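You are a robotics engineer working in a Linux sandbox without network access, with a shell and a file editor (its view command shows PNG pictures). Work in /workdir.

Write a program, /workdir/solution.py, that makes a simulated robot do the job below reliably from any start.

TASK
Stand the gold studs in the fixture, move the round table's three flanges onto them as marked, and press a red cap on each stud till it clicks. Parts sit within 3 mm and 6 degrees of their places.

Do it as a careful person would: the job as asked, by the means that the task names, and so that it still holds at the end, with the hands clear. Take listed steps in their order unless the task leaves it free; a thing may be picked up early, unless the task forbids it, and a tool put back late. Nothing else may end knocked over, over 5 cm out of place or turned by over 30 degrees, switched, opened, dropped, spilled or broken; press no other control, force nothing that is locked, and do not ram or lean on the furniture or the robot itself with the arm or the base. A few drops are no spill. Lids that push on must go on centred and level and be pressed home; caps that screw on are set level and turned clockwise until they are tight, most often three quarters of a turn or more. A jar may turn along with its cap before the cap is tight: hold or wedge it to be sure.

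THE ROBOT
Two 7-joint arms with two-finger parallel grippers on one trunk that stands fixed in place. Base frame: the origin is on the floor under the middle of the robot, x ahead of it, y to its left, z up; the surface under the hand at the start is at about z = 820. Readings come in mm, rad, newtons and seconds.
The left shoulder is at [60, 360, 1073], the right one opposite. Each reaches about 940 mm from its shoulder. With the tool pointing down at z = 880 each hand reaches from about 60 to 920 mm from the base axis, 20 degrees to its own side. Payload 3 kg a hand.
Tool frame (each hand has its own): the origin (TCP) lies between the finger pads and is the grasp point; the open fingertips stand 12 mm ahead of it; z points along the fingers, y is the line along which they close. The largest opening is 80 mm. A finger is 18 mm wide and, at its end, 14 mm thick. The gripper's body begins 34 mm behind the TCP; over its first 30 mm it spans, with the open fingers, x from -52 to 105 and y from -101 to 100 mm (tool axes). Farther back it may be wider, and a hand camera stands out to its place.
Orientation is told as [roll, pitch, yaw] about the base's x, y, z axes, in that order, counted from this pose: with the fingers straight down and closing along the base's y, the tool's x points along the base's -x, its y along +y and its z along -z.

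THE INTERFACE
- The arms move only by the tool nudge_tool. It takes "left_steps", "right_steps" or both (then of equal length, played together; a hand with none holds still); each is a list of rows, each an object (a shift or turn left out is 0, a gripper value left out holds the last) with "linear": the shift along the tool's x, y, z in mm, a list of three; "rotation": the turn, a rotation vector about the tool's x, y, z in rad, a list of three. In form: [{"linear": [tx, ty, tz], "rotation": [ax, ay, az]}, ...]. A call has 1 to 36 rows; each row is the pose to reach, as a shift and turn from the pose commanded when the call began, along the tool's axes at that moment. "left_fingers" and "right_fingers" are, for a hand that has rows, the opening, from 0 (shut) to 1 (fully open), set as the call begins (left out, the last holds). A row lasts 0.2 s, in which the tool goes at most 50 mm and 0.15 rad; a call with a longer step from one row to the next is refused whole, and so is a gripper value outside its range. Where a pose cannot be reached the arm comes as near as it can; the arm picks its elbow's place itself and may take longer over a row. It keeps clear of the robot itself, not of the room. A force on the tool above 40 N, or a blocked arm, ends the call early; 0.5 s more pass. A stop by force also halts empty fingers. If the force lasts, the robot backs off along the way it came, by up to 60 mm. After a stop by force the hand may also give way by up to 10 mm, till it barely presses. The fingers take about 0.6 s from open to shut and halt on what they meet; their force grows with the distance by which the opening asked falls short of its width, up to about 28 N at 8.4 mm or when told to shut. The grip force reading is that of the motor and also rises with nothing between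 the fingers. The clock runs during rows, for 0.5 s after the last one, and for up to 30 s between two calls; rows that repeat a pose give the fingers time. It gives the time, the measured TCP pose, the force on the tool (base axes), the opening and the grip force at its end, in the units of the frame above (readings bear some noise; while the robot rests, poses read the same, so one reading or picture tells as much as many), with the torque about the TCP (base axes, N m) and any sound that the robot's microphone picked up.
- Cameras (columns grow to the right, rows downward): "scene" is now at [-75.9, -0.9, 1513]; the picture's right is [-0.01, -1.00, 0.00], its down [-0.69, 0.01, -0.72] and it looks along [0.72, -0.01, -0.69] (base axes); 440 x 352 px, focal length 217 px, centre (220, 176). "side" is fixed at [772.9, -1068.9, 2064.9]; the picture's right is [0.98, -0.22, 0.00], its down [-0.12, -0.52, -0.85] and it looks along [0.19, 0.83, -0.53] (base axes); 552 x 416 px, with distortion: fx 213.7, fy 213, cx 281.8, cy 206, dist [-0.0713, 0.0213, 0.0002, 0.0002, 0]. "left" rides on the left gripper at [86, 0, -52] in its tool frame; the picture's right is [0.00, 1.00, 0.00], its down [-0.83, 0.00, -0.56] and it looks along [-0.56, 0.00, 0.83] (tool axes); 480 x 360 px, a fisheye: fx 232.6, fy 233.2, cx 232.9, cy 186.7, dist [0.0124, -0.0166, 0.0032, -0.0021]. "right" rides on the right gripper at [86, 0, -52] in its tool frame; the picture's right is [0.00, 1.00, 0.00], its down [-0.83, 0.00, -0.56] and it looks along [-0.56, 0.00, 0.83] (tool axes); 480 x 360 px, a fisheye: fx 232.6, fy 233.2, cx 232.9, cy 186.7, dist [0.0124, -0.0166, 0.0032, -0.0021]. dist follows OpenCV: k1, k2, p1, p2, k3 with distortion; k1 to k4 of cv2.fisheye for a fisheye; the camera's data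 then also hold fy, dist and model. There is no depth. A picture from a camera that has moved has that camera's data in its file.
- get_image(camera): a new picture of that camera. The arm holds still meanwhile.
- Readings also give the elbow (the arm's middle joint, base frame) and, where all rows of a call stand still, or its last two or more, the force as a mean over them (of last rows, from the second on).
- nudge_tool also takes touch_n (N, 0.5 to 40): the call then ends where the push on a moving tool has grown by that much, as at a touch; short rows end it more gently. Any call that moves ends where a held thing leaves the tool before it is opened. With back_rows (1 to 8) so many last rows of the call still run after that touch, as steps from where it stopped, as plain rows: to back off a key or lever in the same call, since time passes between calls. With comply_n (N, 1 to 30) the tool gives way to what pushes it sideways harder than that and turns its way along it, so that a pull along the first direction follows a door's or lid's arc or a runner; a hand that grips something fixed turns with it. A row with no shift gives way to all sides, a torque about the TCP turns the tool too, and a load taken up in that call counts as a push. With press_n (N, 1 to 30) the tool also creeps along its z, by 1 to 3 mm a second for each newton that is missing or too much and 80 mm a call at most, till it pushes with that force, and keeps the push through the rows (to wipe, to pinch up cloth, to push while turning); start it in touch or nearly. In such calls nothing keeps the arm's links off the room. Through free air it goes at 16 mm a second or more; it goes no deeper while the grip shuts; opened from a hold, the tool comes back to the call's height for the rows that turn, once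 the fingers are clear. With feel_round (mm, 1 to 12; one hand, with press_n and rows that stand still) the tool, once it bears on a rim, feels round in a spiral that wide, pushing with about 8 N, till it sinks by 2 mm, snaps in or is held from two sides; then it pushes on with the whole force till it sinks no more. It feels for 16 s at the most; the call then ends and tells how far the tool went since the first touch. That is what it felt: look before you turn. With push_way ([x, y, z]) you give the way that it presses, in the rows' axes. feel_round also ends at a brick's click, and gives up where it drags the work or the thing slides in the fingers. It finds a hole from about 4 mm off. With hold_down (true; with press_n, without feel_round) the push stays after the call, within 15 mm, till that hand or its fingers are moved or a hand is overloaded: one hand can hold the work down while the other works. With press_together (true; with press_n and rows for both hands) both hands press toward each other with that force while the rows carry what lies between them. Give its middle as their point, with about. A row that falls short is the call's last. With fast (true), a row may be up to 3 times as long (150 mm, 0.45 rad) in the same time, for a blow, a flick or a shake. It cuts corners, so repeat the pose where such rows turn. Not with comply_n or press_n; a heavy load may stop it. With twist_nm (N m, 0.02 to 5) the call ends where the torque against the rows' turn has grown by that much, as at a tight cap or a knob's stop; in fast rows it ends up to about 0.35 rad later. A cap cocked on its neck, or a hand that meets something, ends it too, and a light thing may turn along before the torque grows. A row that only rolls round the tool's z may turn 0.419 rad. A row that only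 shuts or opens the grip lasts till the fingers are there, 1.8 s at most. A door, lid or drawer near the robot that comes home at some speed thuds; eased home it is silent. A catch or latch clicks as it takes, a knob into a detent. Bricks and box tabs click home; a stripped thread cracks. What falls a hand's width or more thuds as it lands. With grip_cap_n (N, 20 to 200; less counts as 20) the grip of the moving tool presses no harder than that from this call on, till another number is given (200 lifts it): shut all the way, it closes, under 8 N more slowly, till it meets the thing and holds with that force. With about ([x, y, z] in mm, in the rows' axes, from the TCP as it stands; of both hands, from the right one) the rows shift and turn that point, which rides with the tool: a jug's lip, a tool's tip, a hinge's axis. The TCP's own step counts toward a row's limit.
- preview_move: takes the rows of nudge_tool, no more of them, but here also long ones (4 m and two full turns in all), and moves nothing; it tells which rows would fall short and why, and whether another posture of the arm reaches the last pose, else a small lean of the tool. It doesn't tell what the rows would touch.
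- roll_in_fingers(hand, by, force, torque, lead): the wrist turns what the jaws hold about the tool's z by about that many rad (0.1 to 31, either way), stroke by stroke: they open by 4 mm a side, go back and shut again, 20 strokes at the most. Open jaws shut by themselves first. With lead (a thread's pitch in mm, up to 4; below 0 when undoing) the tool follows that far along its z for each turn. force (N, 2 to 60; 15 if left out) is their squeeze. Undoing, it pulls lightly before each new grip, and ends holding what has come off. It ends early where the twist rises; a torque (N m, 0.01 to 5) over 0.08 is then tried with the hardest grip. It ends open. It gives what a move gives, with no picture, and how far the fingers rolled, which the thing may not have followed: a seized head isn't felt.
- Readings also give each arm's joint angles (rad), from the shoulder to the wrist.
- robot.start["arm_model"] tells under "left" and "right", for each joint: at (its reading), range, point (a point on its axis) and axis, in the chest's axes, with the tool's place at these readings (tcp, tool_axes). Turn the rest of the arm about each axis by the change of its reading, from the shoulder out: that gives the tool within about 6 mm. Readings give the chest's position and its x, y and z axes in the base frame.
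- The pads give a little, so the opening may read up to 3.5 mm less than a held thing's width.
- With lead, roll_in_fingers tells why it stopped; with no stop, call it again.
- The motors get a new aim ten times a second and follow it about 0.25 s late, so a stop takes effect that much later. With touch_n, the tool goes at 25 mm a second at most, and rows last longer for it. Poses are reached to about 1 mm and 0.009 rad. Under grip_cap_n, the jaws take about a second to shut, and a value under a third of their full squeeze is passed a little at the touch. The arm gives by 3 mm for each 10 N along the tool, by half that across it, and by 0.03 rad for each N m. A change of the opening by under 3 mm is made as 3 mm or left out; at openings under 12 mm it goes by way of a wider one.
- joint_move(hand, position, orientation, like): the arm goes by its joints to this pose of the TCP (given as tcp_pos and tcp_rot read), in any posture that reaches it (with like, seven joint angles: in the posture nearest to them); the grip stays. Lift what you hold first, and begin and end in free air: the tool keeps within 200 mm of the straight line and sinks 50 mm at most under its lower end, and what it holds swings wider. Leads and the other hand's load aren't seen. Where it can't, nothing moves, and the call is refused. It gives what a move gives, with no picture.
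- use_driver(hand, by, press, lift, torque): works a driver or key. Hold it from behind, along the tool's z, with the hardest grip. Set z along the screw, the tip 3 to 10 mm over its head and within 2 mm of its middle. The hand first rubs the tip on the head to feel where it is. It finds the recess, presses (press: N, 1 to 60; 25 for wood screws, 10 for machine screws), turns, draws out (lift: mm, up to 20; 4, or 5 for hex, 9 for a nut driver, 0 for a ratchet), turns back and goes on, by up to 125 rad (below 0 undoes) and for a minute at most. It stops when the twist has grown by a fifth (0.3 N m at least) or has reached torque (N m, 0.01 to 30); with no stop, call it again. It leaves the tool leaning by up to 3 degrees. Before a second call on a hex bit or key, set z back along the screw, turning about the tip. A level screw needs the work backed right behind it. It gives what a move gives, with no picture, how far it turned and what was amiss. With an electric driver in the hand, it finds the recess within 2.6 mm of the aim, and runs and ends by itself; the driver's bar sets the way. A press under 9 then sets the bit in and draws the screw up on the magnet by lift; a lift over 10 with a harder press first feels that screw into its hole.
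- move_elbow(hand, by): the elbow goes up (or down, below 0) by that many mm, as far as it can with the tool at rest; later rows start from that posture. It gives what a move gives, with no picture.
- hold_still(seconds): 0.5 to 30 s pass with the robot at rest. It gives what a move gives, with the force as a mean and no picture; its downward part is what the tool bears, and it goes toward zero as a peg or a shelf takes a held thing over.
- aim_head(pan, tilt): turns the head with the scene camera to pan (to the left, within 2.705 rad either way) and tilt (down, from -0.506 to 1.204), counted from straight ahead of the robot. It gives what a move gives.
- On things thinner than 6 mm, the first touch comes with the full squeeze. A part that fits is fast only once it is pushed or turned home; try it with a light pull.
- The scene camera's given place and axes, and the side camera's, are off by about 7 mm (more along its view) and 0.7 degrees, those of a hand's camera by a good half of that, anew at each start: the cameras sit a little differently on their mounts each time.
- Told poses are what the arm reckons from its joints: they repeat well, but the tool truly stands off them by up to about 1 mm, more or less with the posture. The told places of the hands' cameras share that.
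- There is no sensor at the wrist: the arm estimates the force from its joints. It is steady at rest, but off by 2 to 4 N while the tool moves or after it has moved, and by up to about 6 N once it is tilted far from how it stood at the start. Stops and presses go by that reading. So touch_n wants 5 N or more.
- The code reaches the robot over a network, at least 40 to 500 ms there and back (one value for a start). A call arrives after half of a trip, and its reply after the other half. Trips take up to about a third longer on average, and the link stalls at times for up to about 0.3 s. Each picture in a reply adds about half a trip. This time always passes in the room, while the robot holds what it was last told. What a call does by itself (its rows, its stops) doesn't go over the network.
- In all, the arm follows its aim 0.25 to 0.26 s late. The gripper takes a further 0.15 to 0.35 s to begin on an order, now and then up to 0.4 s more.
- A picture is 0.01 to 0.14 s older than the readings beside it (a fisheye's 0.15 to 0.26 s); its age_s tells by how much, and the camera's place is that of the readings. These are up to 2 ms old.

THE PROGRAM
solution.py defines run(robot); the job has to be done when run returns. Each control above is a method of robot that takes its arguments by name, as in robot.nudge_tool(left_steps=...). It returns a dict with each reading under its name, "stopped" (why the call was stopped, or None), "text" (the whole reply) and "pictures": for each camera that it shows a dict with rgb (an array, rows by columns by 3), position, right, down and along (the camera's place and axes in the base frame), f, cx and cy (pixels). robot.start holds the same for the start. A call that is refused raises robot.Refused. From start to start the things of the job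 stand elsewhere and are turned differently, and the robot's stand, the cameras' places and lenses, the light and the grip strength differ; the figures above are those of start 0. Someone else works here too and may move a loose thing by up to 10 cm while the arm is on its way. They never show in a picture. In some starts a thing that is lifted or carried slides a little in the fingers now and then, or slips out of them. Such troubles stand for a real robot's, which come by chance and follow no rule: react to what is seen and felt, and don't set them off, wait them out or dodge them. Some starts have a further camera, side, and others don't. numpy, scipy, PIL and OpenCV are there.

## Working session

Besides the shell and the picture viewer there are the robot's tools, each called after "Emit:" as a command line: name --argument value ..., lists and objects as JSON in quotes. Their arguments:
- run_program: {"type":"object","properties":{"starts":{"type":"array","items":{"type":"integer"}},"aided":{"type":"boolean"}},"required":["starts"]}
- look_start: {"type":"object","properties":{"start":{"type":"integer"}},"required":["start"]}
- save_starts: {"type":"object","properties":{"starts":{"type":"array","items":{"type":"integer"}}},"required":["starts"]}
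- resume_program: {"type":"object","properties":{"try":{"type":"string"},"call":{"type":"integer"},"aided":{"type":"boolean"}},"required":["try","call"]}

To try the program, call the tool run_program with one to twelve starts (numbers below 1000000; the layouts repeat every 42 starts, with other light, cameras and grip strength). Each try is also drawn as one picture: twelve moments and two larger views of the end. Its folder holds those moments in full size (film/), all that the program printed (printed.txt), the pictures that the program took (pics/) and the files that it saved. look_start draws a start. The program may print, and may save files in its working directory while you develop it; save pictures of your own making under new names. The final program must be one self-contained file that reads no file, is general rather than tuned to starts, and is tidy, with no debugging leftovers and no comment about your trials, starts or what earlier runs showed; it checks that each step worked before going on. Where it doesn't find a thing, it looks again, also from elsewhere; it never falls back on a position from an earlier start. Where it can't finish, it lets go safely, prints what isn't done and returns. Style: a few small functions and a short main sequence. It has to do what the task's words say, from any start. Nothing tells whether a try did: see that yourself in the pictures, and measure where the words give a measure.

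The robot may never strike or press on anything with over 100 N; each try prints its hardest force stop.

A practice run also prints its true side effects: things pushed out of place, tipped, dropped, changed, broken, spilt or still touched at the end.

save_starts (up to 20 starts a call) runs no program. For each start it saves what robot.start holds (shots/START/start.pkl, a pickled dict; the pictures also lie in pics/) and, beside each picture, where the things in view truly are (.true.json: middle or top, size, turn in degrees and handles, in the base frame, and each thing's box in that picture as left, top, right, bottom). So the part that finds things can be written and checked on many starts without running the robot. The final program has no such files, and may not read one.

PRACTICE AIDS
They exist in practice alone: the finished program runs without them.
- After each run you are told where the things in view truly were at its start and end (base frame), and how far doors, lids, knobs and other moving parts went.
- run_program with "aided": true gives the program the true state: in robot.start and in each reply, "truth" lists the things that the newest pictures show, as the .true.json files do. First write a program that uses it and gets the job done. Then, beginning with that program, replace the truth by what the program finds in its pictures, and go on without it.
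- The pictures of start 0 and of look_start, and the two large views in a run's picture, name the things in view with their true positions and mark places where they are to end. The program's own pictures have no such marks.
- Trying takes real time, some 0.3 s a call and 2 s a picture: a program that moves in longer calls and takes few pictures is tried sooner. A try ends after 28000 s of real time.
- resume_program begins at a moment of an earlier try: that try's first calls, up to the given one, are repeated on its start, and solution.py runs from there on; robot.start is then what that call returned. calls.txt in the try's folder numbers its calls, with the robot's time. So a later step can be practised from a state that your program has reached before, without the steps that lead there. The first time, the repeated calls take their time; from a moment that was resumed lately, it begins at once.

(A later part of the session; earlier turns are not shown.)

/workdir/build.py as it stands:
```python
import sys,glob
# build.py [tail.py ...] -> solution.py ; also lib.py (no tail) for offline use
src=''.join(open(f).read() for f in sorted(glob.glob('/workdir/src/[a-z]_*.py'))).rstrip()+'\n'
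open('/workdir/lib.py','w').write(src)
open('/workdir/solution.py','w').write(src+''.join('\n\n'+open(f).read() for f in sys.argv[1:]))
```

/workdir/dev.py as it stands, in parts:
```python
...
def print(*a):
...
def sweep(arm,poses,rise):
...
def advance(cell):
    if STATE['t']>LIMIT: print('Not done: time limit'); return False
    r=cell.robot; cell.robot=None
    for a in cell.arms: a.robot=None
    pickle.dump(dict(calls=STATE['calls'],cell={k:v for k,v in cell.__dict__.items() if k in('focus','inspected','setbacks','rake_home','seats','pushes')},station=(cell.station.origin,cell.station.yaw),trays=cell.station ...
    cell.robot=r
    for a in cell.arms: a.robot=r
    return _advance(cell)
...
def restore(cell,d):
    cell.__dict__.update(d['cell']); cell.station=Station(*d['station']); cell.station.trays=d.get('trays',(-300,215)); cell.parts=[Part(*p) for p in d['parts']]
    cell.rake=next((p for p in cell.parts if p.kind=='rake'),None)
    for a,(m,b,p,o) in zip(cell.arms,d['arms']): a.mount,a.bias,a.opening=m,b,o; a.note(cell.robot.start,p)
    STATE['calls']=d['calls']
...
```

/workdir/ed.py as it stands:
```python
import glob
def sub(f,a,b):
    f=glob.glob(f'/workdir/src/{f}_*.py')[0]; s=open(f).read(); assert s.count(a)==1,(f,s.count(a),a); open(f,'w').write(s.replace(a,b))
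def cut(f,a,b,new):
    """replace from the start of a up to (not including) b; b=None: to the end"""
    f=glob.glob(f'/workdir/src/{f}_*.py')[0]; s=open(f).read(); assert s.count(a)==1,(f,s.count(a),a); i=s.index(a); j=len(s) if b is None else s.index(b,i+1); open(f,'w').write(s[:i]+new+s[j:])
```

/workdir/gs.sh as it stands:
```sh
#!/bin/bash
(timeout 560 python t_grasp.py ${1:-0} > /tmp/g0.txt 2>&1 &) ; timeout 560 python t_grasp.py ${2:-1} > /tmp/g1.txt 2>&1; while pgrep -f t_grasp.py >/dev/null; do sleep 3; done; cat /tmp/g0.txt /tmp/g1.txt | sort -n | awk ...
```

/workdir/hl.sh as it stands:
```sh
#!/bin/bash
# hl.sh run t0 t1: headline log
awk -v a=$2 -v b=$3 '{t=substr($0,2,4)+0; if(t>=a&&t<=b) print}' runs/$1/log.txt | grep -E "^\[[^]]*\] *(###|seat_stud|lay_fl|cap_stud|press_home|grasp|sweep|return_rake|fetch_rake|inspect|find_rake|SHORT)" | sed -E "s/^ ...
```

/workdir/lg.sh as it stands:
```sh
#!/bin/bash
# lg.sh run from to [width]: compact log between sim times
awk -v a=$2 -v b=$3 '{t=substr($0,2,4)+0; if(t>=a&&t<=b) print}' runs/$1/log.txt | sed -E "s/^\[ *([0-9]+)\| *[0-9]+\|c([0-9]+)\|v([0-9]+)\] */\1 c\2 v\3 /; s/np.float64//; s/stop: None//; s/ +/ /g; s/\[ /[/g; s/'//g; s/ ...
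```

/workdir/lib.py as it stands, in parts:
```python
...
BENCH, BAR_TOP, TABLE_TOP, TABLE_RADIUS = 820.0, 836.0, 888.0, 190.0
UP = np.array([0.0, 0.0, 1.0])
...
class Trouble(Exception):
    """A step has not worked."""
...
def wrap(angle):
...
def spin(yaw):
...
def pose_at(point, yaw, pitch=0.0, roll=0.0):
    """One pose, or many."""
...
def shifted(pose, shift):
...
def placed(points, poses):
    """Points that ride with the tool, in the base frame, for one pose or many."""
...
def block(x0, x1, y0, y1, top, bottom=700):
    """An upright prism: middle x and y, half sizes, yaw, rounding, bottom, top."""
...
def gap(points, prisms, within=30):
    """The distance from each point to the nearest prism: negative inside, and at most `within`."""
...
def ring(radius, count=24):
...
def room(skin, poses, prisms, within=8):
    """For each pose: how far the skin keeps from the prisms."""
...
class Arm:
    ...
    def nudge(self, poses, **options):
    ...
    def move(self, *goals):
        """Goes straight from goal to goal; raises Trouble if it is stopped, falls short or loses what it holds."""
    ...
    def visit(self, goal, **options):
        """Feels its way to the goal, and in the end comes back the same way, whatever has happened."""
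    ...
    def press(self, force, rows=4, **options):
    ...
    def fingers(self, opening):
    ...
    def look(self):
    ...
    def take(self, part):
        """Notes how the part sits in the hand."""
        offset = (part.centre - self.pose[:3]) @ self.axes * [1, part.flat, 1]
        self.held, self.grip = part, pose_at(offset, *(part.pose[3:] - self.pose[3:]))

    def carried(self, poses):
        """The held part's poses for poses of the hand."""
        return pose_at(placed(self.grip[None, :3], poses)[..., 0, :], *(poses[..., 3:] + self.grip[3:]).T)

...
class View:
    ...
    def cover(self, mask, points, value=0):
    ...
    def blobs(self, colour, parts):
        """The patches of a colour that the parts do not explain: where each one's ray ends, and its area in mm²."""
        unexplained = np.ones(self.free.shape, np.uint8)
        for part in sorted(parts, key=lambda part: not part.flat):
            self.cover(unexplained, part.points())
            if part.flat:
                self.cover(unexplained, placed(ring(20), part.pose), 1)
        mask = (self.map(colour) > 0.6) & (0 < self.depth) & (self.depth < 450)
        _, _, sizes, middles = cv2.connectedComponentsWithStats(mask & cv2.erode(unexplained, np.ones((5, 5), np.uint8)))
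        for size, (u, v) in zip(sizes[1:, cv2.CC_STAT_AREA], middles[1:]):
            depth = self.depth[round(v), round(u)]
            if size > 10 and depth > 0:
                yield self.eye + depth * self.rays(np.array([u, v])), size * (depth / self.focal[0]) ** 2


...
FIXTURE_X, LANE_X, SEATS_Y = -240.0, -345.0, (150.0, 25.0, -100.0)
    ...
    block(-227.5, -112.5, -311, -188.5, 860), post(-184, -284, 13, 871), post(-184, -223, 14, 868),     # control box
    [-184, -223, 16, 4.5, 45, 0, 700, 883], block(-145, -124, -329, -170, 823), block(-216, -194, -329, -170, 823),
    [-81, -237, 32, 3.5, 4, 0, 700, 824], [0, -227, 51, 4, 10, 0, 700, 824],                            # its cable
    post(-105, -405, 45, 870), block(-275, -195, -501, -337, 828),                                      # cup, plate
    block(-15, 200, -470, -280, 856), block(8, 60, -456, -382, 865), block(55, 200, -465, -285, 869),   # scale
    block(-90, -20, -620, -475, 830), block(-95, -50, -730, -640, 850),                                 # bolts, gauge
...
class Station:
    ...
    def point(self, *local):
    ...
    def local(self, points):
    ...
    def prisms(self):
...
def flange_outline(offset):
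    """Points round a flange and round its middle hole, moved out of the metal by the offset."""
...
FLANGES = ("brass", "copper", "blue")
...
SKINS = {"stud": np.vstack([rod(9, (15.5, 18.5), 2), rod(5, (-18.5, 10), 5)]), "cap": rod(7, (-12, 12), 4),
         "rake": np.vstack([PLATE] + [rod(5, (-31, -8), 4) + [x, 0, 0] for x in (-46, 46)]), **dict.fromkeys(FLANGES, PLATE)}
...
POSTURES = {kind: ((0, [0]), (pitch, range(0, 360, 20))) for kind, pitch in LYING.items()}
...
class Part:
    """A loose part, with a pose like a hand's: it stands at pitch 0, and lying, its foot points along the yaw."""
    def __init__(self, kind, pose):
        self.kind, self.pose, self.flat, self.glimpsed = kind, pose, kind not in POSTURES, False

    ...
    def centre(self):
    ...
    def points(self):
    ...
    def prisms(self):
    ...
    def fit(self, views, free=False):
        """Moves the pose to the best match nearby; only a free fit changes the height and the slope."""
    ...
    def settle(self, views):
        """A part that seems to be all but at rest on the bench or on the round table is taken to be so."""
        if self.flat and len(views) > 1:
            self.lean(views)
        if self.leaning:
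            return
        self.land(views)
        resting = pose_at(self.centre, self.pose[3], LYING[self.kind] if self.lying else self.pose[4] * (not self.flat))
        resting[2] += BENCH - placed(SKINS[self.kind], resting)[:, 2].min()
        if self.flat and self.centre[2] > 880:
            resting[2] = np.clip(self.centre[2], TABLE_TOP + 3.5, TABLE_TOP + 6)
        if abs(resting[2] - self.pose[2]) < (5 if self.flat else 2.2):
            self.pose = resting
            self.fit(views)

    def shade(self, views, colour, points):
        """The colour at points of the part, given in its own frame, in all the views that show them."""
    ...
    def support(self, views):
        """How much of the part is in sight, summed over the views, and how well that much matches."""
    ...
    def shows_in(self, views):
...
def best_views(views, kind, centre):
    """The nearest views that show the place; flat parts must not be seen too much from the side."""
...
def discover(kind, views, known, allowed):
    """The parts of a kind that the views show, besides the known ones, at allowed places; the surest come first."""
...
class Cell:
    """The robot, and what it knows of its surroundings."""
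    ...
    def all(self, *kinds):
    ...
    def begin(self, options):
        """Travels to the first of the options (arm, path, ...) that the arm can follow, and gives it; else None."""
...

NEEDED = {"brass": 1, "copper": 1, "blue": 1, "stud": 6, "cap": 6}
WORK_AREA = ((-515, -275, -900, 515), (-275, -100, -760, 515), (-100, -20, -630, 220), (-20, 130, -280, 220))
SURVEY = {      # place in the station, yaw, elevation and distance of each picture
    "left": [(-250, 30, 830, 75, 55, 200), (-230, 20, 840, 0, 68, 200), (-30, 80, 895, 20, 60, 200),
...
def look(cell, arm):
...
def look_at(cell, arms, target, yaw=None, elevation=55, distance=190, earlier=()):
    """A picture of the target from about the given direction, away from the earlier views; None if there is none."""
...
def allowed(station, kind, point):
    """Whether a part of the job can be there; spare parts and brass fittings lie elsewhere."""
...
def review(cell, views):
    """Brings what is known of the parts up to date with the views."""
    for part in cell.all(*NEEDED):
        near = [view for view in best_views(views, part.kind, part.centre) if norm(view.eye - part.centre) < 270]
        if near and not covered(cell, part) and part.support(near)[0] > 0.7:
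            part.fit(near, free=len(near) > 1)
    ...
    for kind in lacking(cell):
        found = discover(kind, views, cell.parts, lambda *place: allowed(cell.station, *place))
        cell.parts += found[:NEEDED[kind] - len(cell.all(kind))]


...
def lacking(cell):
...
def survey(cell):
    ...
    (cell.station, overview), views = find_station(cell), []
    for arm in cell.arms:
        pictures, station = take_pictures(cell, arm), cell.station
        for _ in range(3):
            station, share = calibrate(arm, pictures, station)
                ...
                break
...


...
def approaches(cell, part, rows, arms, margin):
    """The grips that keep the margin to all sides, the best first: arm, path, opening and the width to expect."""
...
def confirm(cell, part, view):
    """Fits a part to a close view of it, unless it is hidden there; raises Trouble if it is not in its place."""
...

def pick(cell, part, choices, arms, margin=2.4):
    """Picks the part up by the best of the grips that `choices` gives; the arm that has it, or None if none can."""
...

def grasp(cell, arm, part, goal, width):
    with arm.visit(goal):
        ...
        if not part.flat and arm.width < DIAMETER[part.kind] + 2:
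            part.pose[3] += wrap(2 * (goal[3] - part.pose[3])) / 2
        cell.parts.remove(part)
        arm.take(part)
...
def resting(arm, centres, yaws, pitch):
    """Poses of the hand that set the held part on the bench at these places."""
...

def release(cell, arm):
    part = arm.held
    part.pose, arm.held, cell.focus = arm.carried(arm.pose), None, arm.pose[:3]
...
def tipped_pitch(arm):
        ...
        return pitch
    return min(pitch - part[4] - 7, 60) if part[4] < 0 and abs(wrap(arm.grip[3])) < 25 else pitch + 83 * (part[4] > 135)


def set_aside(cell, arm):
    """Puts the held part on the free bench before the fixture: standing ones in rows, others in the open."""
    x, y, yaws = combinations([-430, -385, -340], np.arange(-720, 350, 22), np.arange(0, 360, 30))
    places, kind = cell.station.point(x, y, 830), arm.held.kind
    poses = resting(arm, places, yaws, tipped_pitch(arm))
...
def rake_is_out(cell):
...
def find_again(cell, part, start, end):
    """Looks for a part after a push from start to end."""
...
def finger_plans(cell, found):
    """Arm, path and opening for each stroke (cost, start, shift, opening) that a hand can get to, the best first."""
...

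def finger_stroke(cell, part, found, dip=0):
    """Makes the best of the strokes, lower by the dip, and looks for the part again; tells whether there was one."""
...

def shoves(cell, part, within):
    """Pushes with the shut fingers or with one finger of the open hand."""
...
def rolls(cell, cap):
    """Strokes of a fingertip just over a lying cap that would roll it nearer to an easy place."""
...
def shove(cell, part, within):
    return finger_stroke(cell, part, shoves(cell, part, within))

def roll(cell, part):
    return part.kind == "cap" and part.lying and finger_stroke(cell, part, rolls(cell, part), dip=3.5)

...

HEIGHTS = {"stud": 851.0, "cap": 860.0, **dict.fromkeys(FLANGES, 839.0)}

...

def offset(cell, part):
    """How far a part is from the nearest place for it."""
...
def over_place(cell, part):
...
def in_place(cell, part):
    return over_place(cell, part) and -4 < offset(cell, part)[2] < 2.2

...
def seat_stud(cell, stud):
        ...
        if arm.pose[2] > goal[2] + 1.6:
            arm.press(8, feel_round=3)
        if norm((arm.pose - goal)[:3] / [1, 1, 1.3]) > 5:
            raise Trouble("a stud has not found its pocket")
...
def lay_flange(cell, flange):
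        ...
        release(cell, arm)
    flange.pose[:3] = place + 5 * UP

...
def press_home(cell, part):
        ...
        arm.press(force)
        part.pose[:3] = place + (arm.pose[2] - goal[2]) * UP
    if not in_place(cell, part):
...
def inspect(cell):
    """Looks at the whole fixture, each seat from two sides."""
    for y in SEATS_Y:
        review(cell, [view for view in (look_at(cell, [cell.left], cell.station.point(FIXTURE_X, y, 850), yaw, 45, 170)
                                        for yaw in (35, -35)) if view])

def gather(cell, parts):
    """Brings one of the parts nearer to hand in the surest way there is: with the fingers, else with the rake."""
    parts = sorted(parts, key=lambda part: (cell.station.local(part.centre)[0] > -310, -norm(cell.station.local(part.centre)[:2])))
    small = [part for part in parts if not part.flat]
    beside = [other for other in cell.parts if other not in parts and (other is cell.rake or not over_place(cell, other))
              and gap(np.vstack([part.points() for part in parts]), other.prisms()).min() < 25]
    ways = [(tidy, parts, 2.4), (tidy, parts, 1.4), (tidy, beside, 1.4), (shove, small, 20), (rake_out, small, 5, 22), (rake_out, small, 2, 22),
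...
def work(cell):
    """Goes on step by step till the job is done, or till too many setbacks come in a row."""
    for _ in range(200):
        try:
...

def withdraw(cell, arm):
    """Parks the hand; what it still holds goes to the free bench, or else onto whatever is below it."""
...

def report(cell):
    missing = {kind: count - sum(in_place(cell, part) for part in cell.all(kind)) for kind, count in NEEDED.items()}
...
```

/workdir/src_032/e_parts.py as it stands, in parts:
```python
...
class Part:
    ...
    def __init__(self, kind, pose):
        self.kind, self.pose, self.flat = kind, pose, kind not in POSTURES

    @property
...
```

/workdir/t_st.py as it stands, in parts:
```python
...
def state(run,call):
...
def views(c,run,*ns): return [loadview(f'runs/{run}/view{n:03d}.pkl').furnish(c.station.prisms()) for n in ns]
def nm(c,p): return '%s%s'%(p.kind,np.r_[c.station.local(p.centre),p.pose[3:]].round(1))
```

```bash
cd /workdir && cp -r src src_034 && python - <<'EOF'
from ed import *
# furniture
sub('d','[-184, -223, 16, 4.5, 45, 0, 700, 883]','[-184, -223, 15.5, 4, 45, 0, 700, 886]')
sub('d','block(-15, 200, -470, -280, 856)','block(-19, 200, -470, -280, 856)')
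# pitch wraps
sub('b','''        return pose_at(placed(self.grip[None, :3], poses)[..., 0, :], *(poses[..., 3:] + self.grip[3:]).T)''',
'''        yaw, pitch, roll = (poses[..., 3:] + self.grip[3:]).T
        return pose_at(placed(self.grip[None, :3], poses)[..., 0, :], yaw, wrap(pitch), roll)''')
sub('b','''        self.held, self.grip = part, pose_at(offset''','''        self.held, part.pressed, self.grip = part, False, pose_at(offset''')
cut('i','    return min(pitch - part[4] - 7, 60) if','\n\n\ndef set_aside','''    if abs(part[4]) > 135:
        return pitch + 83
    return min(pitch - part[4] - 7, 60) if part[4] < 0 and abs(wrap(arm.grip[3])) < 25 else pitch''')
sub('h','''            part.pose[3] += wrap(2 * (goal[3] - part.pose[3])) / 2
''','''            part.pose[3] += wrap(2 * (goal[3] - part.pose[3])) / 2 if part.lying else goal[3] - part.pose[3]
''')
# parts
sub('e','''        self.kind, self.pose, self.flat, self.glimpsed = kind, pose, kind not in POSTURES, False''',
'''        self.kind, self.pose, self.flat = kind, pose, kind not in POSTURES
        self.glimpsed = self.pressed = False''')
sub('e','''        if abs(resting[2] - self.pose[2]) < (5 if self.flat else 2.2):''',
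'''        propped = not self.flat and room(SKINS[self.kind], resting, views[0].prisms[1:]) < -1.5
        if abs(resting[2] - self.pose[2]) < (5 if self.flat else 2.2) and not propped:''')
# blobs: only mask flat parts that have the colour
sub('c','''            self.cover(unexplained, part.points())
            if part.flat:
                self.cover(unexplained, placed(ring(20), part.pose), 1)
''','''            if not part.flat or (part.shade([self], colour, flange_outline(-5)) > 0.3).any():
                self.cover(unexplained, part.points())
            if part.flat:
                self.cover(unexplained, placed(ring(20), part.pose), 1)
''')
# review: seated parts
sub('g','''        found = discover(kind, views, cell.parts, lambda *place: allowed(cell.station, *place))
        cell.parts += found[:NEEDED[kind] - len(cell.all(kind))]
''','''        found = list(seated(cell, kind, views))
        found += discover(kind, views, cell.parts + found, lambda *place: allowed(cell.station, *place))
        cell.parts += found[:NEEDED[kind] - len(cell.all(kind))]


def places(cell, kind):
    """Where the middles of the parts of a kind are to end."""
    ys = [cell.seats[kind]] if kind in FLANGES else [y + end for y in SEATS_Y for end in (46, -46)]
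    return cell.station.point(FIXTURE_X, np.array(ys), HEIGHTS[kind])


def seated(cell, kind, views):
    """The parts of a kind that the views show at their places in the fixture, besides the known ones."""
    for place in places(cell, kind):
        part, near = Part(kind, pose_at(place, cell.station.yaw + 90)), best_views(views, kind, place)
        if len(near) > 1 and all(norm(place - other.centre) > 20 for other in cell.all(kind)):
            part.fit(near, free=True)
            if part.shows_in(near) and norm(part.centre - place) < 6:
                yield part
''')
sub('g','''NEEDED = {"brass": 1, "copper": 1, "blue": 1, "stud": 6, "cap": 6}
''','''NEEDED = {"brass": 1, "copper": 1, "blue": 1, "stud": 6, "cap": 6}
HEIGHTS = {"stud": 851.0, "cap": 860.0, **dict.fromkeys(FLANGES, 839.0)}
''')
cut('k','HEIGHTS = {','def offset','')
sub('k','''    return over_place(cell, part) and -4 < offset(cell, part)[2] < 2.2''','''    return over_place(cell, part) and -4 < offset(cell, part)[2] < 2.2 and (part.pressed or part.kind == "stud")''')
sub('k','''    flange.pose[:3] = place + 5 * UP''','''    flange.pose[:3] = place''')
sub('k','''            arm.press(8, feel_round=3)
        if arm.pose[2] > goal[2] + 15:''','''            arm.press(8, feel_round=5)
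        if arm.pose[2] > goal[2] + 15:''')
sub('k','''        release(cell, arm)
    cap.pose[:3] = place + 5 * UP * (not clicked)''','''        arm.nudge(shifted(arm.pose, 6 * UP)[None])      # takes the push off
        release(cell, arm)
    cap.pose[:3], cap.pressed = place, clicked''')
sub('k','''        part.pose[:3] = place + (arm.pose[2] - goal[2]) * UP''','''        part.pose[:3], part.pressed = place + (arm.pose[2] - goal[2]) * UP, True''')
cut('k','    for y in SEATS_Y:\n        review','\n\n\ndef gather','''    views = [look_at(cell, [cell.left], cell.station.point(FIXTURE_X, y, 850), yaw, 45, 170) for y in SEATS_Y for yaw in (35, -35)]
    review(cell, [view for view in views if view])''')
sub('k','''    beside = [other for other in cell.parts if other not in parts and (other is cell.rake or not over_place(cell, other))
              and gap(''','''    beside = [other for other in cell.parts if other not in parts and (other is cell.rake or not over_place(cell, other))
              and other.centre[2] < TABLE_TOP and gap(''')
sub('k','for _ in range(200):','for _ in range(300):')
# closing in
cut('h','def pick(cell','def grasp','''def close_in(cell, part, plans):
    """Goes near the part by the best of the plans (arm, path, opening, ...) and looks at it; plans anew if it is off.

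    Gives the plan and a last small correction for it, or None if there is no plan."""
    for lenience in (1, 1.3, 1.8, 2.4):
        plan = cell.begin(plans())
        if not plan:
            return None
        (arm, (_, near, goal, *_), opening, *_), planned, cell.focus = plan, part.pose, part.centre
        if opening != arm.opening:
            arm.fingers(opening)
        arm.move(near)
        confirm(cell, part, look(cell, arm))
        turn = part.pose[3] - planned[3]
        shift = part.centre + spin(turn) @ (goal - planned)[:3] - goal[:3]
        if max(norm(shift) / 2.2, abs(turn) / (1.5 if part is cell.rake else 8)) < lenience and part.pose[4] == planned[4]:
            return *plan, shift
    raise Trouble(f"a {part.kind} was not made out")


def pick(cell, part, choices, arms, margin=2.4):
    """Picks the part up by the best of the grips that `choices` gives; the arm that has it, or None if none can."""
    plan = close_in(cell, part, lambda: approaches(cell, part, choices(part), arms, margin))
    if plan:
        arm, path, _, width, shift = plan
        grasp(cell, arm, part, shifted(path[-1], shift), width)
    return plan and arm


''')
cut('j','def finger_stroke','def shoves','''def finger_stroke(cell, part, find, dip=0):
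    """Makes the best stroke of those that `find` gives, lower by the dip, and looks again; tells whether there was one."""
    plan = close_in(cell, part, lambda: finger_plans(cell, find()))
    if plan:
        arm, (_, _, start, end), *_ = plan
        sweep(arm, shifted(np.array([start, end]), -dip * UP), 3 * dip)
        find_again(cell, part, start, end)
    return bool(plan)


''')
sub('j','finger_stroke(cell, part, shoves(cell, part, within))','finger_stroke(cell, part, lambda: shoves(cell, part, within))')
sub('j','finger_stroke(cell, part, rolls(cell, part), dip=3.5)','finger_stroke(cell, part, lambda: rolls(cell, part), dip=3.5)')
s=open('dev.py').read()
s=s.replace("parts=[(p.kind,p.pose) for p in cell.parts],","parts=[(p.kind,p.pose) for p in cell.parts],pressed=[p.pressed for p in cell.parts],")
s=s.replace("    cell.rake=next(","    for p,q in zip(cell.parts,d.get('pressed',[])): p.pressed=q\n    cell.rake=next(")
open('dev.py','w').write(s)
EOF
python build.py; cat > t_x.py <<'EOF'
from t_st import *
run='034_start208'; c=state(run,1316)
V=views(c,run,*range(182,188)); t=time.time(); review(c,V); print(time.time()-t,lacking(c),[nm(c,p) for p in c.all('cap',*FLANGES)])
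c.parts=c.all('stud'); t=time.time(); review(c,V); print(time.time()-t,lacking(c),[(nm(c,p),over_place(c,p)) for p in c.all('cap',*FLANGES)])
c=state(run,1084); c.parts=[p for p in c.parts if p.kind!='stud' and p.kind!='cap' and not p.flat]; V=views(c,run,*range(155,161)); t=time.time(); review(c,V); print(time.time()-t,lacking(c),[(nm(c,p)) for p in c.parts])
run='034_start182'; c=state(run,660); print([nm(c,p) for p in c.all('cap')]); c.parts=[p for p in c.parts if norm(c.station.local(p.centre)[:2]-[-200,-151])>15]
for ns in ((94,95),(96,97),(95,96,97,98)):
    k=len(c.parts); review(c,views(c,run,*ns)); print(ns,[nm(c,p) for p in c.parts[k:]]); c.parts=c.parts[:k]
EOF
python t_x.py; ./lg.sh 034_start182 1040 1064 120
```

```text
2.638334035873413 [] ['blue[-240.4 -100.   840.4   88.7    0.     0. ]', 'brass[-240.4  150.7  840.2   89.8    0.     0. ]', 'copper[-240.2   25.4  840.1   89.6    0.     0. ]', 'cap[-239.2  195.8  860.8  269.6    0.3    0. ]', 'cap[-238.7  104.2  859.6   89.8    0.3    0. ]', 'cap[-239.4   70.4  860.4 -480.    -0.     0. ]', 'cap[-240.2  -21.8  860.2  240.3    0.2    0. ]', 'cap[-238.7  -53.2  859.8  120.    -0.     0. ]', 'cap[-239.4 -146.6  860.   179.9    0.2    0. ]']
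13.635369777679443 ['stud'] [('brass[-240.4  150.6  840.3   89.9    0.     0. ]', np.True_), ('copper[-240.4   25.4  840.3   89.7    0.     0. ]', np.True_), ('blue[-240.4 -100.   840.5   89.2    0.     0. ]', np.True_), ('cap[-239.2  195.8  860.9   89.9    0.     0. ]', np.True_), ('cap[-238.5  103.8  860.6   89.9    0.     0. ]', np.True_), ('cap[-239.4   70.4  860.4   89.9    0.     0. ]', np.True_), ('cap[-240.   -21.7  860.    89.9    0.     0. ]', np.True_), ('cap[-239.3  -53.1  860.8   89.9    0.     0. ]', np.True_), ('cap[-239.6 -146.7  860.    89.9    0.     0. ]', np.True_)]
17.312198877334595 ['brass', 'copper', 'cap'] ['blue[-384.6  337.6  823.    89.2    0.     0. ]', 'stud[-239.8  195.4  850.8   89.9    0.     0. ]', 'stud[-240.9  104.2  851.6   89.9    0.     0. ]', 'stud[-240.    71.   851.8   89.9    0.     0. ]', 'stud[-240.2  -21.   852.5   89.9    0.     0. ]', 'stud[-240.   -54.   849.7   89.9    0.     0. ]', 'stud[-240.5 -146.6  850.6   89.9    0.     0. ]', 'cap[-433.5 -151.   827.    51.   -90.     0. ]', 'cap[-431.7 -239.3  827.    66.7  -90.     0. ]']
['cap[-426.1 -213.1  832.    -0.1    0.     0. ]', 'cap[-431.3  -14.8  832.   120.2    0.     0. ]', 'cap[-428.8   27.8  832.    -0.3    0.     0. ]', 'cap[-385.6   71.8  832.   510.1    0.     0. ]', 'cap[-383.1 -258.2  832.     0.1    0.     0. ]', 'cap[-158.2 -160.1  827.   137.7  -90.     0. ]']
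(94, 95) []
(96, 97) []
(95, 96, 97, 98) []
1040 c658 v96 set_aside left 
1043 c660 v96 nudge l {} @ [-153.3 -152.8 915.1] F [0.3 -0.5 1.2] w 0.0 stop: stopped in row 7 (left hand): the held thi
1043 c660 v96 SHORT left at [661.3 -78.1 915.1 -146. 6.2 0. ] goal [482.8 -134.5 878.5 -150. 5.9 0. ] rows 20 from [662.
1043 c660 v96 ### Setback: a cap has slipped out
1043 c660 v96 recover 
1045 c662 v96 look_round [653.5 -83.4 840. ] 
1054 c670 v98 review 2 lacking [] brass[17.4 -84.3 893.8 43.2 0. ] copper[12.5 85.6 894. 94.2 0. ] blue[-138.5 18.3 894.
1054 c670 v98 tidy cap[-201. -152.7 827. 1.6 -90. ] 2.4 
1054 c670 v98 tidy cap[-201. -152.7 827. 1.6 -90. ] 1.4 
1054 c670 v98 shove cap[-201. -152.7 827. 1.6 -90. ] 20 
1060 c673 v98 nudge l {f: 1.0} @ [-237.3 -211.4 930. ] F [0.1 -0.7 0.6] w 80.0 
1063 c676 v99 confirm cap[-199. -149.6 827. -6.7 -90. ] sup 0.62 0.84 err [1.7 1.2 -3. ] tyaw -109.0 tilt 105
1063 c676 v99 tidy cap[-199. -149.6 827. -6.7 -90. ] 2.4 
1063 c676 v99 tidy cap[-199. -149.6 827. -6.7 -90. ] 1.4 
1063 c676 v99 shove cap[-199. -149.6 827. -6.7 -90. ] 20 
```

```bash
cd /workdir && cat > t_x.py <<'EOF'
from t_st import *
run='034_start182'; c=state(run,660); c.parts=[p for p in c.parts if norm(c.station.local(p.centre)[:2]-[-158,-160])>15]
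for ns in ((96,97),):
    k=len(c.parts); V=views(c,run,*ns); review(c,V); print(ns,[nm(c,p) for p in c.parts[k:]])
    p=c.parts[-1]; p.fit(V,True); print(nm(c,p),p.support(V)); p.pose=pose_at(c.station.point(-200.7,-150.8,830),-10,-80); print(p.support(V)); p.fit(V,True); print(nm(c,p),p.support(V))
    print([c.station.local(v.eye) for v in V])
EOF
python t_x.py; ./gs.sh
```

```text
(96, 97) ['cap[-201.2 -151.8  828.9   -0.7  -84.8    0. ]']
cap[-201.2 -151.8  828.9   -1.4  -84.5    0. ] (np.float64(1.95), np.float64(0.8831345973870693))
(np.float64(1.975), np.float64(0.7800246130062055))
cap[-201.4 -151.2  830.4   -8.6  -67.7    0. ] (np.float64(2.0), np.float64(0.8877273559570312))
[array([-255.74, -105.98,  991.16]), array([-164.35,  -50.84,  991.22])]
0 1s m1.4 capL(-212,-168) 
2 17s shove capL(-83,-229)>(-83,-193) o80; R5 stud(-146,-46)>(-146,-137) 12s 
3 9s R5H capL(-160,-50)>(-160,-117); R5 stud(-102,-90)>(-102,-173) 1s 
4 9s R5 stud(-144,-24)>(-144,-139) 6s 
6 3s R5 capL(-123,-92)>(-123,-151) 1s 
7 4s R5 stud(-95,-99)>(-81,-172) 1s 
8 2s R5 stud(-101,-93)>(-101,-176) 1s 
9 6s R5 stud(-157,-9)>(-186,42) 2s 
10 4s shove studL(-187,-157)>(-174,-141) o80 1s 
12 19s shove capL(-90,-254)>(-72,-302) o80; R5 capL(-138,-106)>(-144,-140); R5 stud(-97,-141)>(-85,-173); R5 capL(-169,18)>(-186,39) 1s 
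14 32s R5 stud(-125,-74)>(-125,-149); shovea studL(-88,-266)>(-75,-299) o80; m-2.2 capL(-163,-176) 
15 15s R2 stud(-91,-148)>(-118,-148) 5s 
16 6s shove capL(-93,-223)>(-93,-187) o80; R5 stud(-129,-77)>(-140,-142) 1s 
17 5s shove studL(-94,-215)>(-94,-179) p-16 o80; R5H capL(-117,-142)>(-144,-142) 1s 
18 8s shove studL(-93,-212)>(-93,-188) o80; R5 stud(-138,-87)>(-148,-145) 1s 
19 8s R5H capL(-129,-134)>(-141,-141); R5 stud(-108,-69)>(-108,-160) 1s 
20 4s R5H capL(-133,-119)>(-139,-136) 1s 
21 7s R5 stud(-132,-82)>(-120,-147); R5 stud(-124,-32)>(-124,-155) 2s 
22 6s shovea capL(-92,-248)>(-92,-300) o80 2s 
23 16s R5 stud(-160,-35)>(-160,-134) 13s 
24 4s shove studL(-93,-217)>(-93,-181) p-16 o80; R5 stud(-133,-68)>(-133,-143) 1s 
25 3s shove studL(-100,-215)>(-100,-179) o80 1s 
26 10s R5H capL(-131,-139)>(-145,-144); R5 capL(-150,-66)>(-187,-20) 1s 
27 4s m1.4 capL(-91,-274) ; R5 stud(-147,-59)>(-147,-142) 1s 
30 27s R5a stud(-115,-113)>(-115,-148); R5a stud(-115,-148)>(-122,-156); R5 stud(-110,-56)>(-125,-145) 1s 
31 6s m1.4 studL(-165,-324) ; m1.4 capL(-85,-198) ; R5 stud(-105,-122)>(-105,-173) 1s 
33 3s m1.4 capL(-180,-156) 
35 3s R5H capL(-118,-114)>(-144,-136) 1s 
36 5s m1.4 studL(-89,-267) ; R5 capL(-140,-52)>(-140,-143) 1s 
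38 4s shove capL(-88,-212)>(-88,-188) o0; R5 stud(-121,-89)>(-121,-156) 1s 
40 12s R5 capL(-122,-121)>(-122,-156); R5 stud(-115,-38)>(-115,-161); R2 stud(-87,-121)>(-95,-171) 1s 
41 10s R5H capL(-145,-98)>(-156,-130); R5a stud(-89,-107)>(-78,-165) 1s 
```

```bash
cd /workdir && python - <<'EOF'
from ed import *
cut('k','def withdraw(cell, arm):','def report','''def attempt(step, cell, *arguments):
    with suppress(Trouble, cell.robot.Refused):
        step(cell, *arguments)


def lower(cell, arm):
    with arm.visit(pose_at([*arm.pose[:2], BENCH], *arm.pose[3:])):
        release(cell, arm)


def empty_hands(cell):
    """What the hands still hold goes to the free bench, or else onto whatever is below them."""
    for step, arm in product((set_aside, lower), cell.arms):
        if arm.held:
            attempt(step, cell, arm)


def withdraw(cell):
    """Leaves things safe and tidy, whether the job is done or not."""
    empty_hands(cell)
    if rake_is_out(cell) and cell.rake in cell.parts:
        attempt(return_rake, cell)
        empty_hands(cell)
    for arm in cell.arms:
        attempt(Cell.park, cell, arm)


''')
sub('k','''    for arm in cell.arms:
        withdraw(cell, arm)
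    report(cell)''','''    withdraw(cell)
    report(cell)''')
EOF
python build.py dev.py && python -m pyflakes lib.py 2>&1 | head; python -c "import ast;ast.parse(open('solution.py').read())"
```

```text
python3.13: No module named pyflakes
```

Emit:
run_program --starts '[170,171,172,174,175,176,177,186,187,188,191,194]' --aided true

```text
start 170: the program ran to its end; ended at 2058 s after 1424 calls; force stops 1, the hardest at 40 N; side effects: none; picture: runs/035_start170/film.png
truly, at the start (base frame, mm): gold stud middle [570.0, -202.0, 838.0], turned -170.0 degrees; gold stud middle [669.0, 329.0, 838.0], turned -155.0 degrees; gold stud middle [524.0, 99.0, 838.0], turned 66.0 degrees; gold stud middle [636.0, -129.0, 838.0], turned -163.0 degrees; gold stud middle [552.0, 108.0, 827.0], turned -100.0 degrees; gold stud middle [578.0, -163.0, 838.0], turned -85.0 degrees; brass flange middle [887.0, 291.0, 893.0], turned -96.0 degrees; copper flange middle [847.0, 529.0, 891.0], turned -172.0 degrees; blue flange middle [723.0, 369.0, 894.0], turned -11.0 degrees; red thread cap middle [522.0, -121.0, 827.0], turned -171.0 degrees; red thread cap middle [605.0, 313.0, 831.0], turned 6.0 degrees; red thread cap middle [552.0, 197.0, 827.0], turned -131.0 degrees; red thread cap middle [732.0, 146.0, 830.0], turned 46.0 degrees; red thread cap middle [534.0, 147.0, 827.0], turned -57.0 degrees; red thread cap middle [678.0, -183.0, 827.0], turned 22.0 degrees; stud middle [699.0, -39.0, 841.0], turned 88.0 degrees
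truly, at the end (base frame, mm): gold stud middle [575.0, 479.0, 851.0], turned 161.0 degrees; gold stud middle [575.0, 228.0, 851.0], turned 135.0 degrees; gold stud middle [384.0, 49.0, 838.0], turned -113.0 degrees; gold stud middle [384.0, -216.0, 838.0], turned -81.0 degrees; gold stud middle [575.0, 447.0, 851.0], turned -146.0 degrees; brass flange middle [887.0, 291.0, 893.0], turned -96.0 degrees; copper flange middle [626.0, 426.0, 832.0], turned 112.0 degrees; blue flange middle [723.0, 369.0, 894.0], turned -11.0 degrees; red thread cap middle [384.0, -62.0, 832.0], turned 138.0 degrees; red thread cap middle [388.0, -126.0, 832.0], turned 11.0 degrees; red thread cap middle [385.0, -17.0, 832.0], turned -78.0 degrees; red thread cap middle [387.0, -170.0, 832.0], turned 14.0 degrees; bare studded flange middle [630.0, -565.0, 837.0], turned -92.0 degrees; index card middle [600.0, -715.0, 820.0], turned -88.0 degrees; studded test flange middle [720.0, -450.0, 837.0], turned -87.0 degrees; zinc-plated flange middle [649.0, 723.0, 839.0], turned 174.0 degrees
truly, parts that move: round table power switch turns from 0 (shut) to 90 (open) degrees: 0 at the start, 0 to 0 on the way, 0 at the end; small round table turns from 0 (shut) to 360 (open) degrees: -0 at the start, -0 to -0 on the way, 0 at the end; round table index button slides from 0 (shut) to 4 (open) mm: -0 at the start, -0 to -0 on the way, -0 at the end; upper bench drawer slides from 0 (shut) to 360 (open) mm: 0 at the start, 0 to 0 on the way, 0 at the end; first press button slides from 0 (shut) to 4 (open) mm: -0 at the start, -0 to -0 on the way, -0 at the end; scale power button slides from 0 (shut) to 4 (open) mm: -0 at the start, -0 to -0 on the way, -0 at the end; scale tare button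 slides from 0 (shut) to 4 (open) mm: -0 at the start, -0 to -0 on the way, -0 at the end; scale pan slides from 0 (shut) to 8 (open) mm: -0 at the start, -0 to -0 on the way, -0 at the end
[513] Setback: a cap has slipped out
[782] Setback: a cap has slipped out
[1235] Setback: a copper has slipped out
[1285] Setback: a copper has slipped out
[1334] Setback: the fingers missed a copper
[1382] Setback: the fingers missed a copper
[1430] Setback: a copper has slipped out
[1480] Setback: a copper has slipped out
[2057] Not done: 1 brass flange not in place, 1 copper flange not in place, 1 blue flange not in place, 3 stud not in

start 171: the program ran to its end; ended at 2071 s after 1149 calls; force stops 0; side effects: none; picture: runs/035_start171/film.png
truly, at the start (base frame, mm): gold stud middle [446.0, -29.0, 838.0], turned 151.0 degrees; gold stud middle [530.0, -376.0, 838.0], turned -62.0 degrees; gold stud middle [626.0, -106.0, 838.0], turned -173.0 degrees; gold stud middle [455.0, -69.0, 838.0], turned 30.0 degrees; gold stud middle [574.0, -358.0, 838.0], turned 5.0 degrees; brass flange middle [765.0, 61.0, 894.0], turned -108.0 degrees; copper flange middle [746.0, 296.0, 894.0], turned -119.0 degrees; blue flange middle [609.0, 171.0, 894.0], turned 150.0 degrees; red thread cap middle [555.0, 125.0, 827.0], turned 175.0 degrees; red thread cap middle [487.0, -205.0, 835.0], turned 85.0 degrees; red thread cap middle [555.0, -149.0, 827.0], turned -107.0 degrees; red thread cap middle [626.0, -157.0, 827.0], turned -76.0 degrees; red thread cap middle [491.0, -319.0, 835.0], turned 1.0 degrees; red thread cap middle [431.0, -108.0, 827.0], turned -78.0 degrees; round table index button middle [531.0, -109.0, 865.0], slid to -0.0 (shut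 0.0, open 4.0); round table power switch middle [531.0, -48.0, 872.0], turned to 0.0 degrees (shut 0.0, open 90.0)
truly, at the end (base frame, mm): gold stud middle [475.0, 29.0, 851.0], turned 117.0 degrees; gold stud middle [475.0, 155.0, 851.0], turned 165.0 degrees; gold stud middle [475.0, 246.0, 851.0], turned -30.0 degrees; gold stud middle [474.0, 279.0, 851.0], turned -109.0 degrees; brass flange middle [474.0, 326.0, 839.0], turned -91.0 degrees; copper flange middle [474.0, 199.0, 839.0], turned -89.0 degrees; blue flange middle [475.0, 75.0, 839.0], turned 89.0 degrees; red thread cap middle [475.0, 29.0, 860.0], turned -166.0 degrees; red thread cap middle [474.0, 279.0, 860.0], turned -35.0 degrees; red thread cap middle [475.0, 155.0, 860.0], turned -45.0 degrees; red thread cap middle [475.0, 122.0, 860.0], turned 135.0 degrees; red thread cap middle [475.0, 246.0, 860.0], turned -164.0 degrees; zinc-plated flange middle [548.0, 541.0, 839.0], turned 176.0 degrees; blackened flange middle [548.0, 541.0, 833.0], turned 86.0 degrees; green tray middle [548.0, 541.0, 840.0], turned -94.0 degrees; steel flange middle [548.0, 541.0, 827.0], turned -93.0 degrees
truly, parts that move: round table index button slides from 0 (shut) to 4 (open) mm: -0 at the start, -0 to -0 on the way, -0 at the end; round table power switch turns from 0 (shut) to 90 (open) degrees: 0 at the start, 0 to 0 on the way, 0 at the end; small round table turns from 0 (shut) to 360 (open) degrees: -0 at the start, -0 to -0 on the way, 0 at the end; gauge plunger slides from 0 (shut) to 70 (open) mm: 0 at the start, 0 to 0 on the way, 0 at the end; arbor press ram slides from 0 (shut) to 42 (open) mm: 0 at the start, 0 to 0 on the way, 0 at the end; scale power button slides from 0 (shut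) to 4 (open) mm: -0 at the start, -0 to -0 on the way, -0 at the end; scale tare button slides from 0 (shut) to 4 (open) mm: -0 at the start, -0 to -0 on the way, -0 at the end; scale pan slides from 0 (shut) to 8 (open) mm: -0 at the start, -0 to -0 on the way, -0 at the end
[145] Setback: a stud has slipped out
[183] Setback: a stud has slipped out
[294] Setback: a stud has slipped out
[356] Setback: a stud has slipped out
[853] Setback: a stud has slipped out
[2070] Done.

start 172: the program ran to its end; ended at 1693 s after 985 calls; force stops 0; side effects: none; picture: runs/035_start172/film.png
truly, at the start (base frame, mm): gold stud middle [721.0, 301.0, 838.0], turned -166.0 degrees; gold stud middle [683.0, -209.0, 838.0], turned -162.0 degrees; gold stud middle [754.0, -157.0, 838.0], turned -26.0 degrees; gold stud middle [587.0, 91.0, 838.0], turned 113.0 degrees; gold stud middle [587.0, -226.0, 838.0], turned 147.0 degrees; gold stud middle [684.0, -54.0, 838.0], turned -125.0 degrees; brass flange middle [936.0, 196.0, 893.0], turned -128.0 degrees; copper flange middle [931.0, 412.0, 894.0], turned 138.0 degrees; blue flange middle [778.0, 258.0, 893.0], turned -114.0 degrees; red thread cap middle [706.0, -164.0, 827.0], turned -55.0 degrees; red thread cap middle [699.0, 195.0, 827.0], turned -174.0 degrees; red thread cap middle [743.0, -294.0, 827.0], turned -15.0 degrees; red thread cap middle [736.0, -227.0, 827.0], turned -76.0 degrees; red thread cap middle [691.0, -283.0, 827.0], turned -57.0 degrees; round table power switch middle [681.0, 102.0, 872.0], turned to 0.0 degrees (shut 0.0, open 90.0); round table index button middle [681.0, 41.0, 865.0], slid to -0.0 (shut 0.0, open 4.0)
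truly, at the end (base frame, mm): gold stud middle [625.0, 395.0, 851.0], turned 137.0 degrees; gold stud middle [625.0, 303.0, 851.0], turned 35.0 degrees; gold stud middle [625.0, 270.0, 851.0], turned 171.0 degrees; gold stud middle [625.0, 428.0, 851.0], turned -126.0 degrees; brass flange middle [625.0, 475.0, 839.0], turned -90.0 degrees; copper flange middle [624.0, 350.0, 839.0], turned -90.0 degrees; blue flange middle [624.0, 224.0, 839.0], turned 90.0 degrees; red thread cap middle [625.0, 303.0, 860.0], turned 164.0 degrees; red thread cap middle [624.0, 178.0, 860.0], turned -14.0 degrees; red thread cap middle [625.0, 428.0, 860.0], turned -136.0 degrees; red thread cap middle [625.0, 395.0, 860.0], turned -104.0 degrees; red thread cap middle [625.0, 270.0, 860.0], turned 138.0 degrees; bare studded flange middle [685.0, -614.0, 837.0], turned -98.0 degrees; zinc-plated flange middle [709.0, 685.0, 839.0], turned 179.0 degrees; brass nut middle [768.0, -454.0, 830.0], turned -87.0 degrees; blackened flange middle [709.0, 685.0, 833.0], turned 89.0 degrees
truly, parts that move: round table power switch turns from 0 (shut) to 90 (open) degrees: 0 at the start, 0 to 0 on the way, 0 at the end; round table index button slides from 0 (shut) to 4 (open) mm: -0 at the start, -0 to -0 on the way, -0 at the end; small round table turns from 0 (shut) to 360 (open) degrees: -0 at the start, -0 to -0 on the way, 0 at the end; upper bench drawer slides from 0 (shut) to 360 (open) mm: 0 at the start, 0 to 0 on the way, 0 at the end; lower bench drawer slides from 0 (shut) to 360 (open) mm: 0 at the start, 0 to 0 on the way, 0 at the end; arbor press ram slides from 0 (shut) to 42 (open) mm: 0 at the start, 0 to 0 on the way, 0 at the end; gauge plunger slides from 0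 (shut) to 70 (open) mm: 0 at the start, 0 to 0 on the way, 0 at the end; scale pan slides from 0 (shut) to 8 (open) mm: -0 at the start, -0 to -0 on the way, -0 at the end
[1693] Done.

start 174: the program ran to its end; ended at 1832 s after 1083 calls; force stops 1, the hardest at 40 N; side effects: none; picture: runs/035_start174/film.png
truly, at the start (base frame, mm): gold stud middle [596.0, 111.0, 838.0], turned 54.0 degrees; gold stud middle [620.0, -329.0, 838.0], turned -8.0 degrees; gold stud middle [679.0, -155.0, 838.0], turned -101.0 degrees; gold stud middle [533.0, -365.0, 838.0], turned -17.0 degrees; gold stud middle [633.0, -151.0, 841.0], turned 135.0 degrees; gold stud middle [558.0, -451.0, 838.0], turned 101.0 degrees; brass flange middle [765.0, 47.0, 891.0], turned 0.0 degrees; copper flange middle [740.0, 300.0, 894.0], turned 90.0 degrees; blue flange middle [637.0, 175.0, 891.0], turned -90.0 degrees; red thread cap middle [516.0, -50.0, 827.0], turned 86.0 degrees; red thread cap middle [642.0, 83.0, 827.0], turned -97.0 degrees; red thread cap middle [490.0, -142.0, 827.0], turned -14.0 degrees; red thread cap middle [521.0, -110.0, 827.0], turned -144.0 degrees; red thread cap middle [567.0, -414.0, 827.0], turned 93.0 degrees; red thread cap middle [579.0, -372.0, 827.0], turned 69.0 degrees; round table index button middle [581.0, -109.0, 865.0], slid to -0.0 (shut 0.0, open 4.0)
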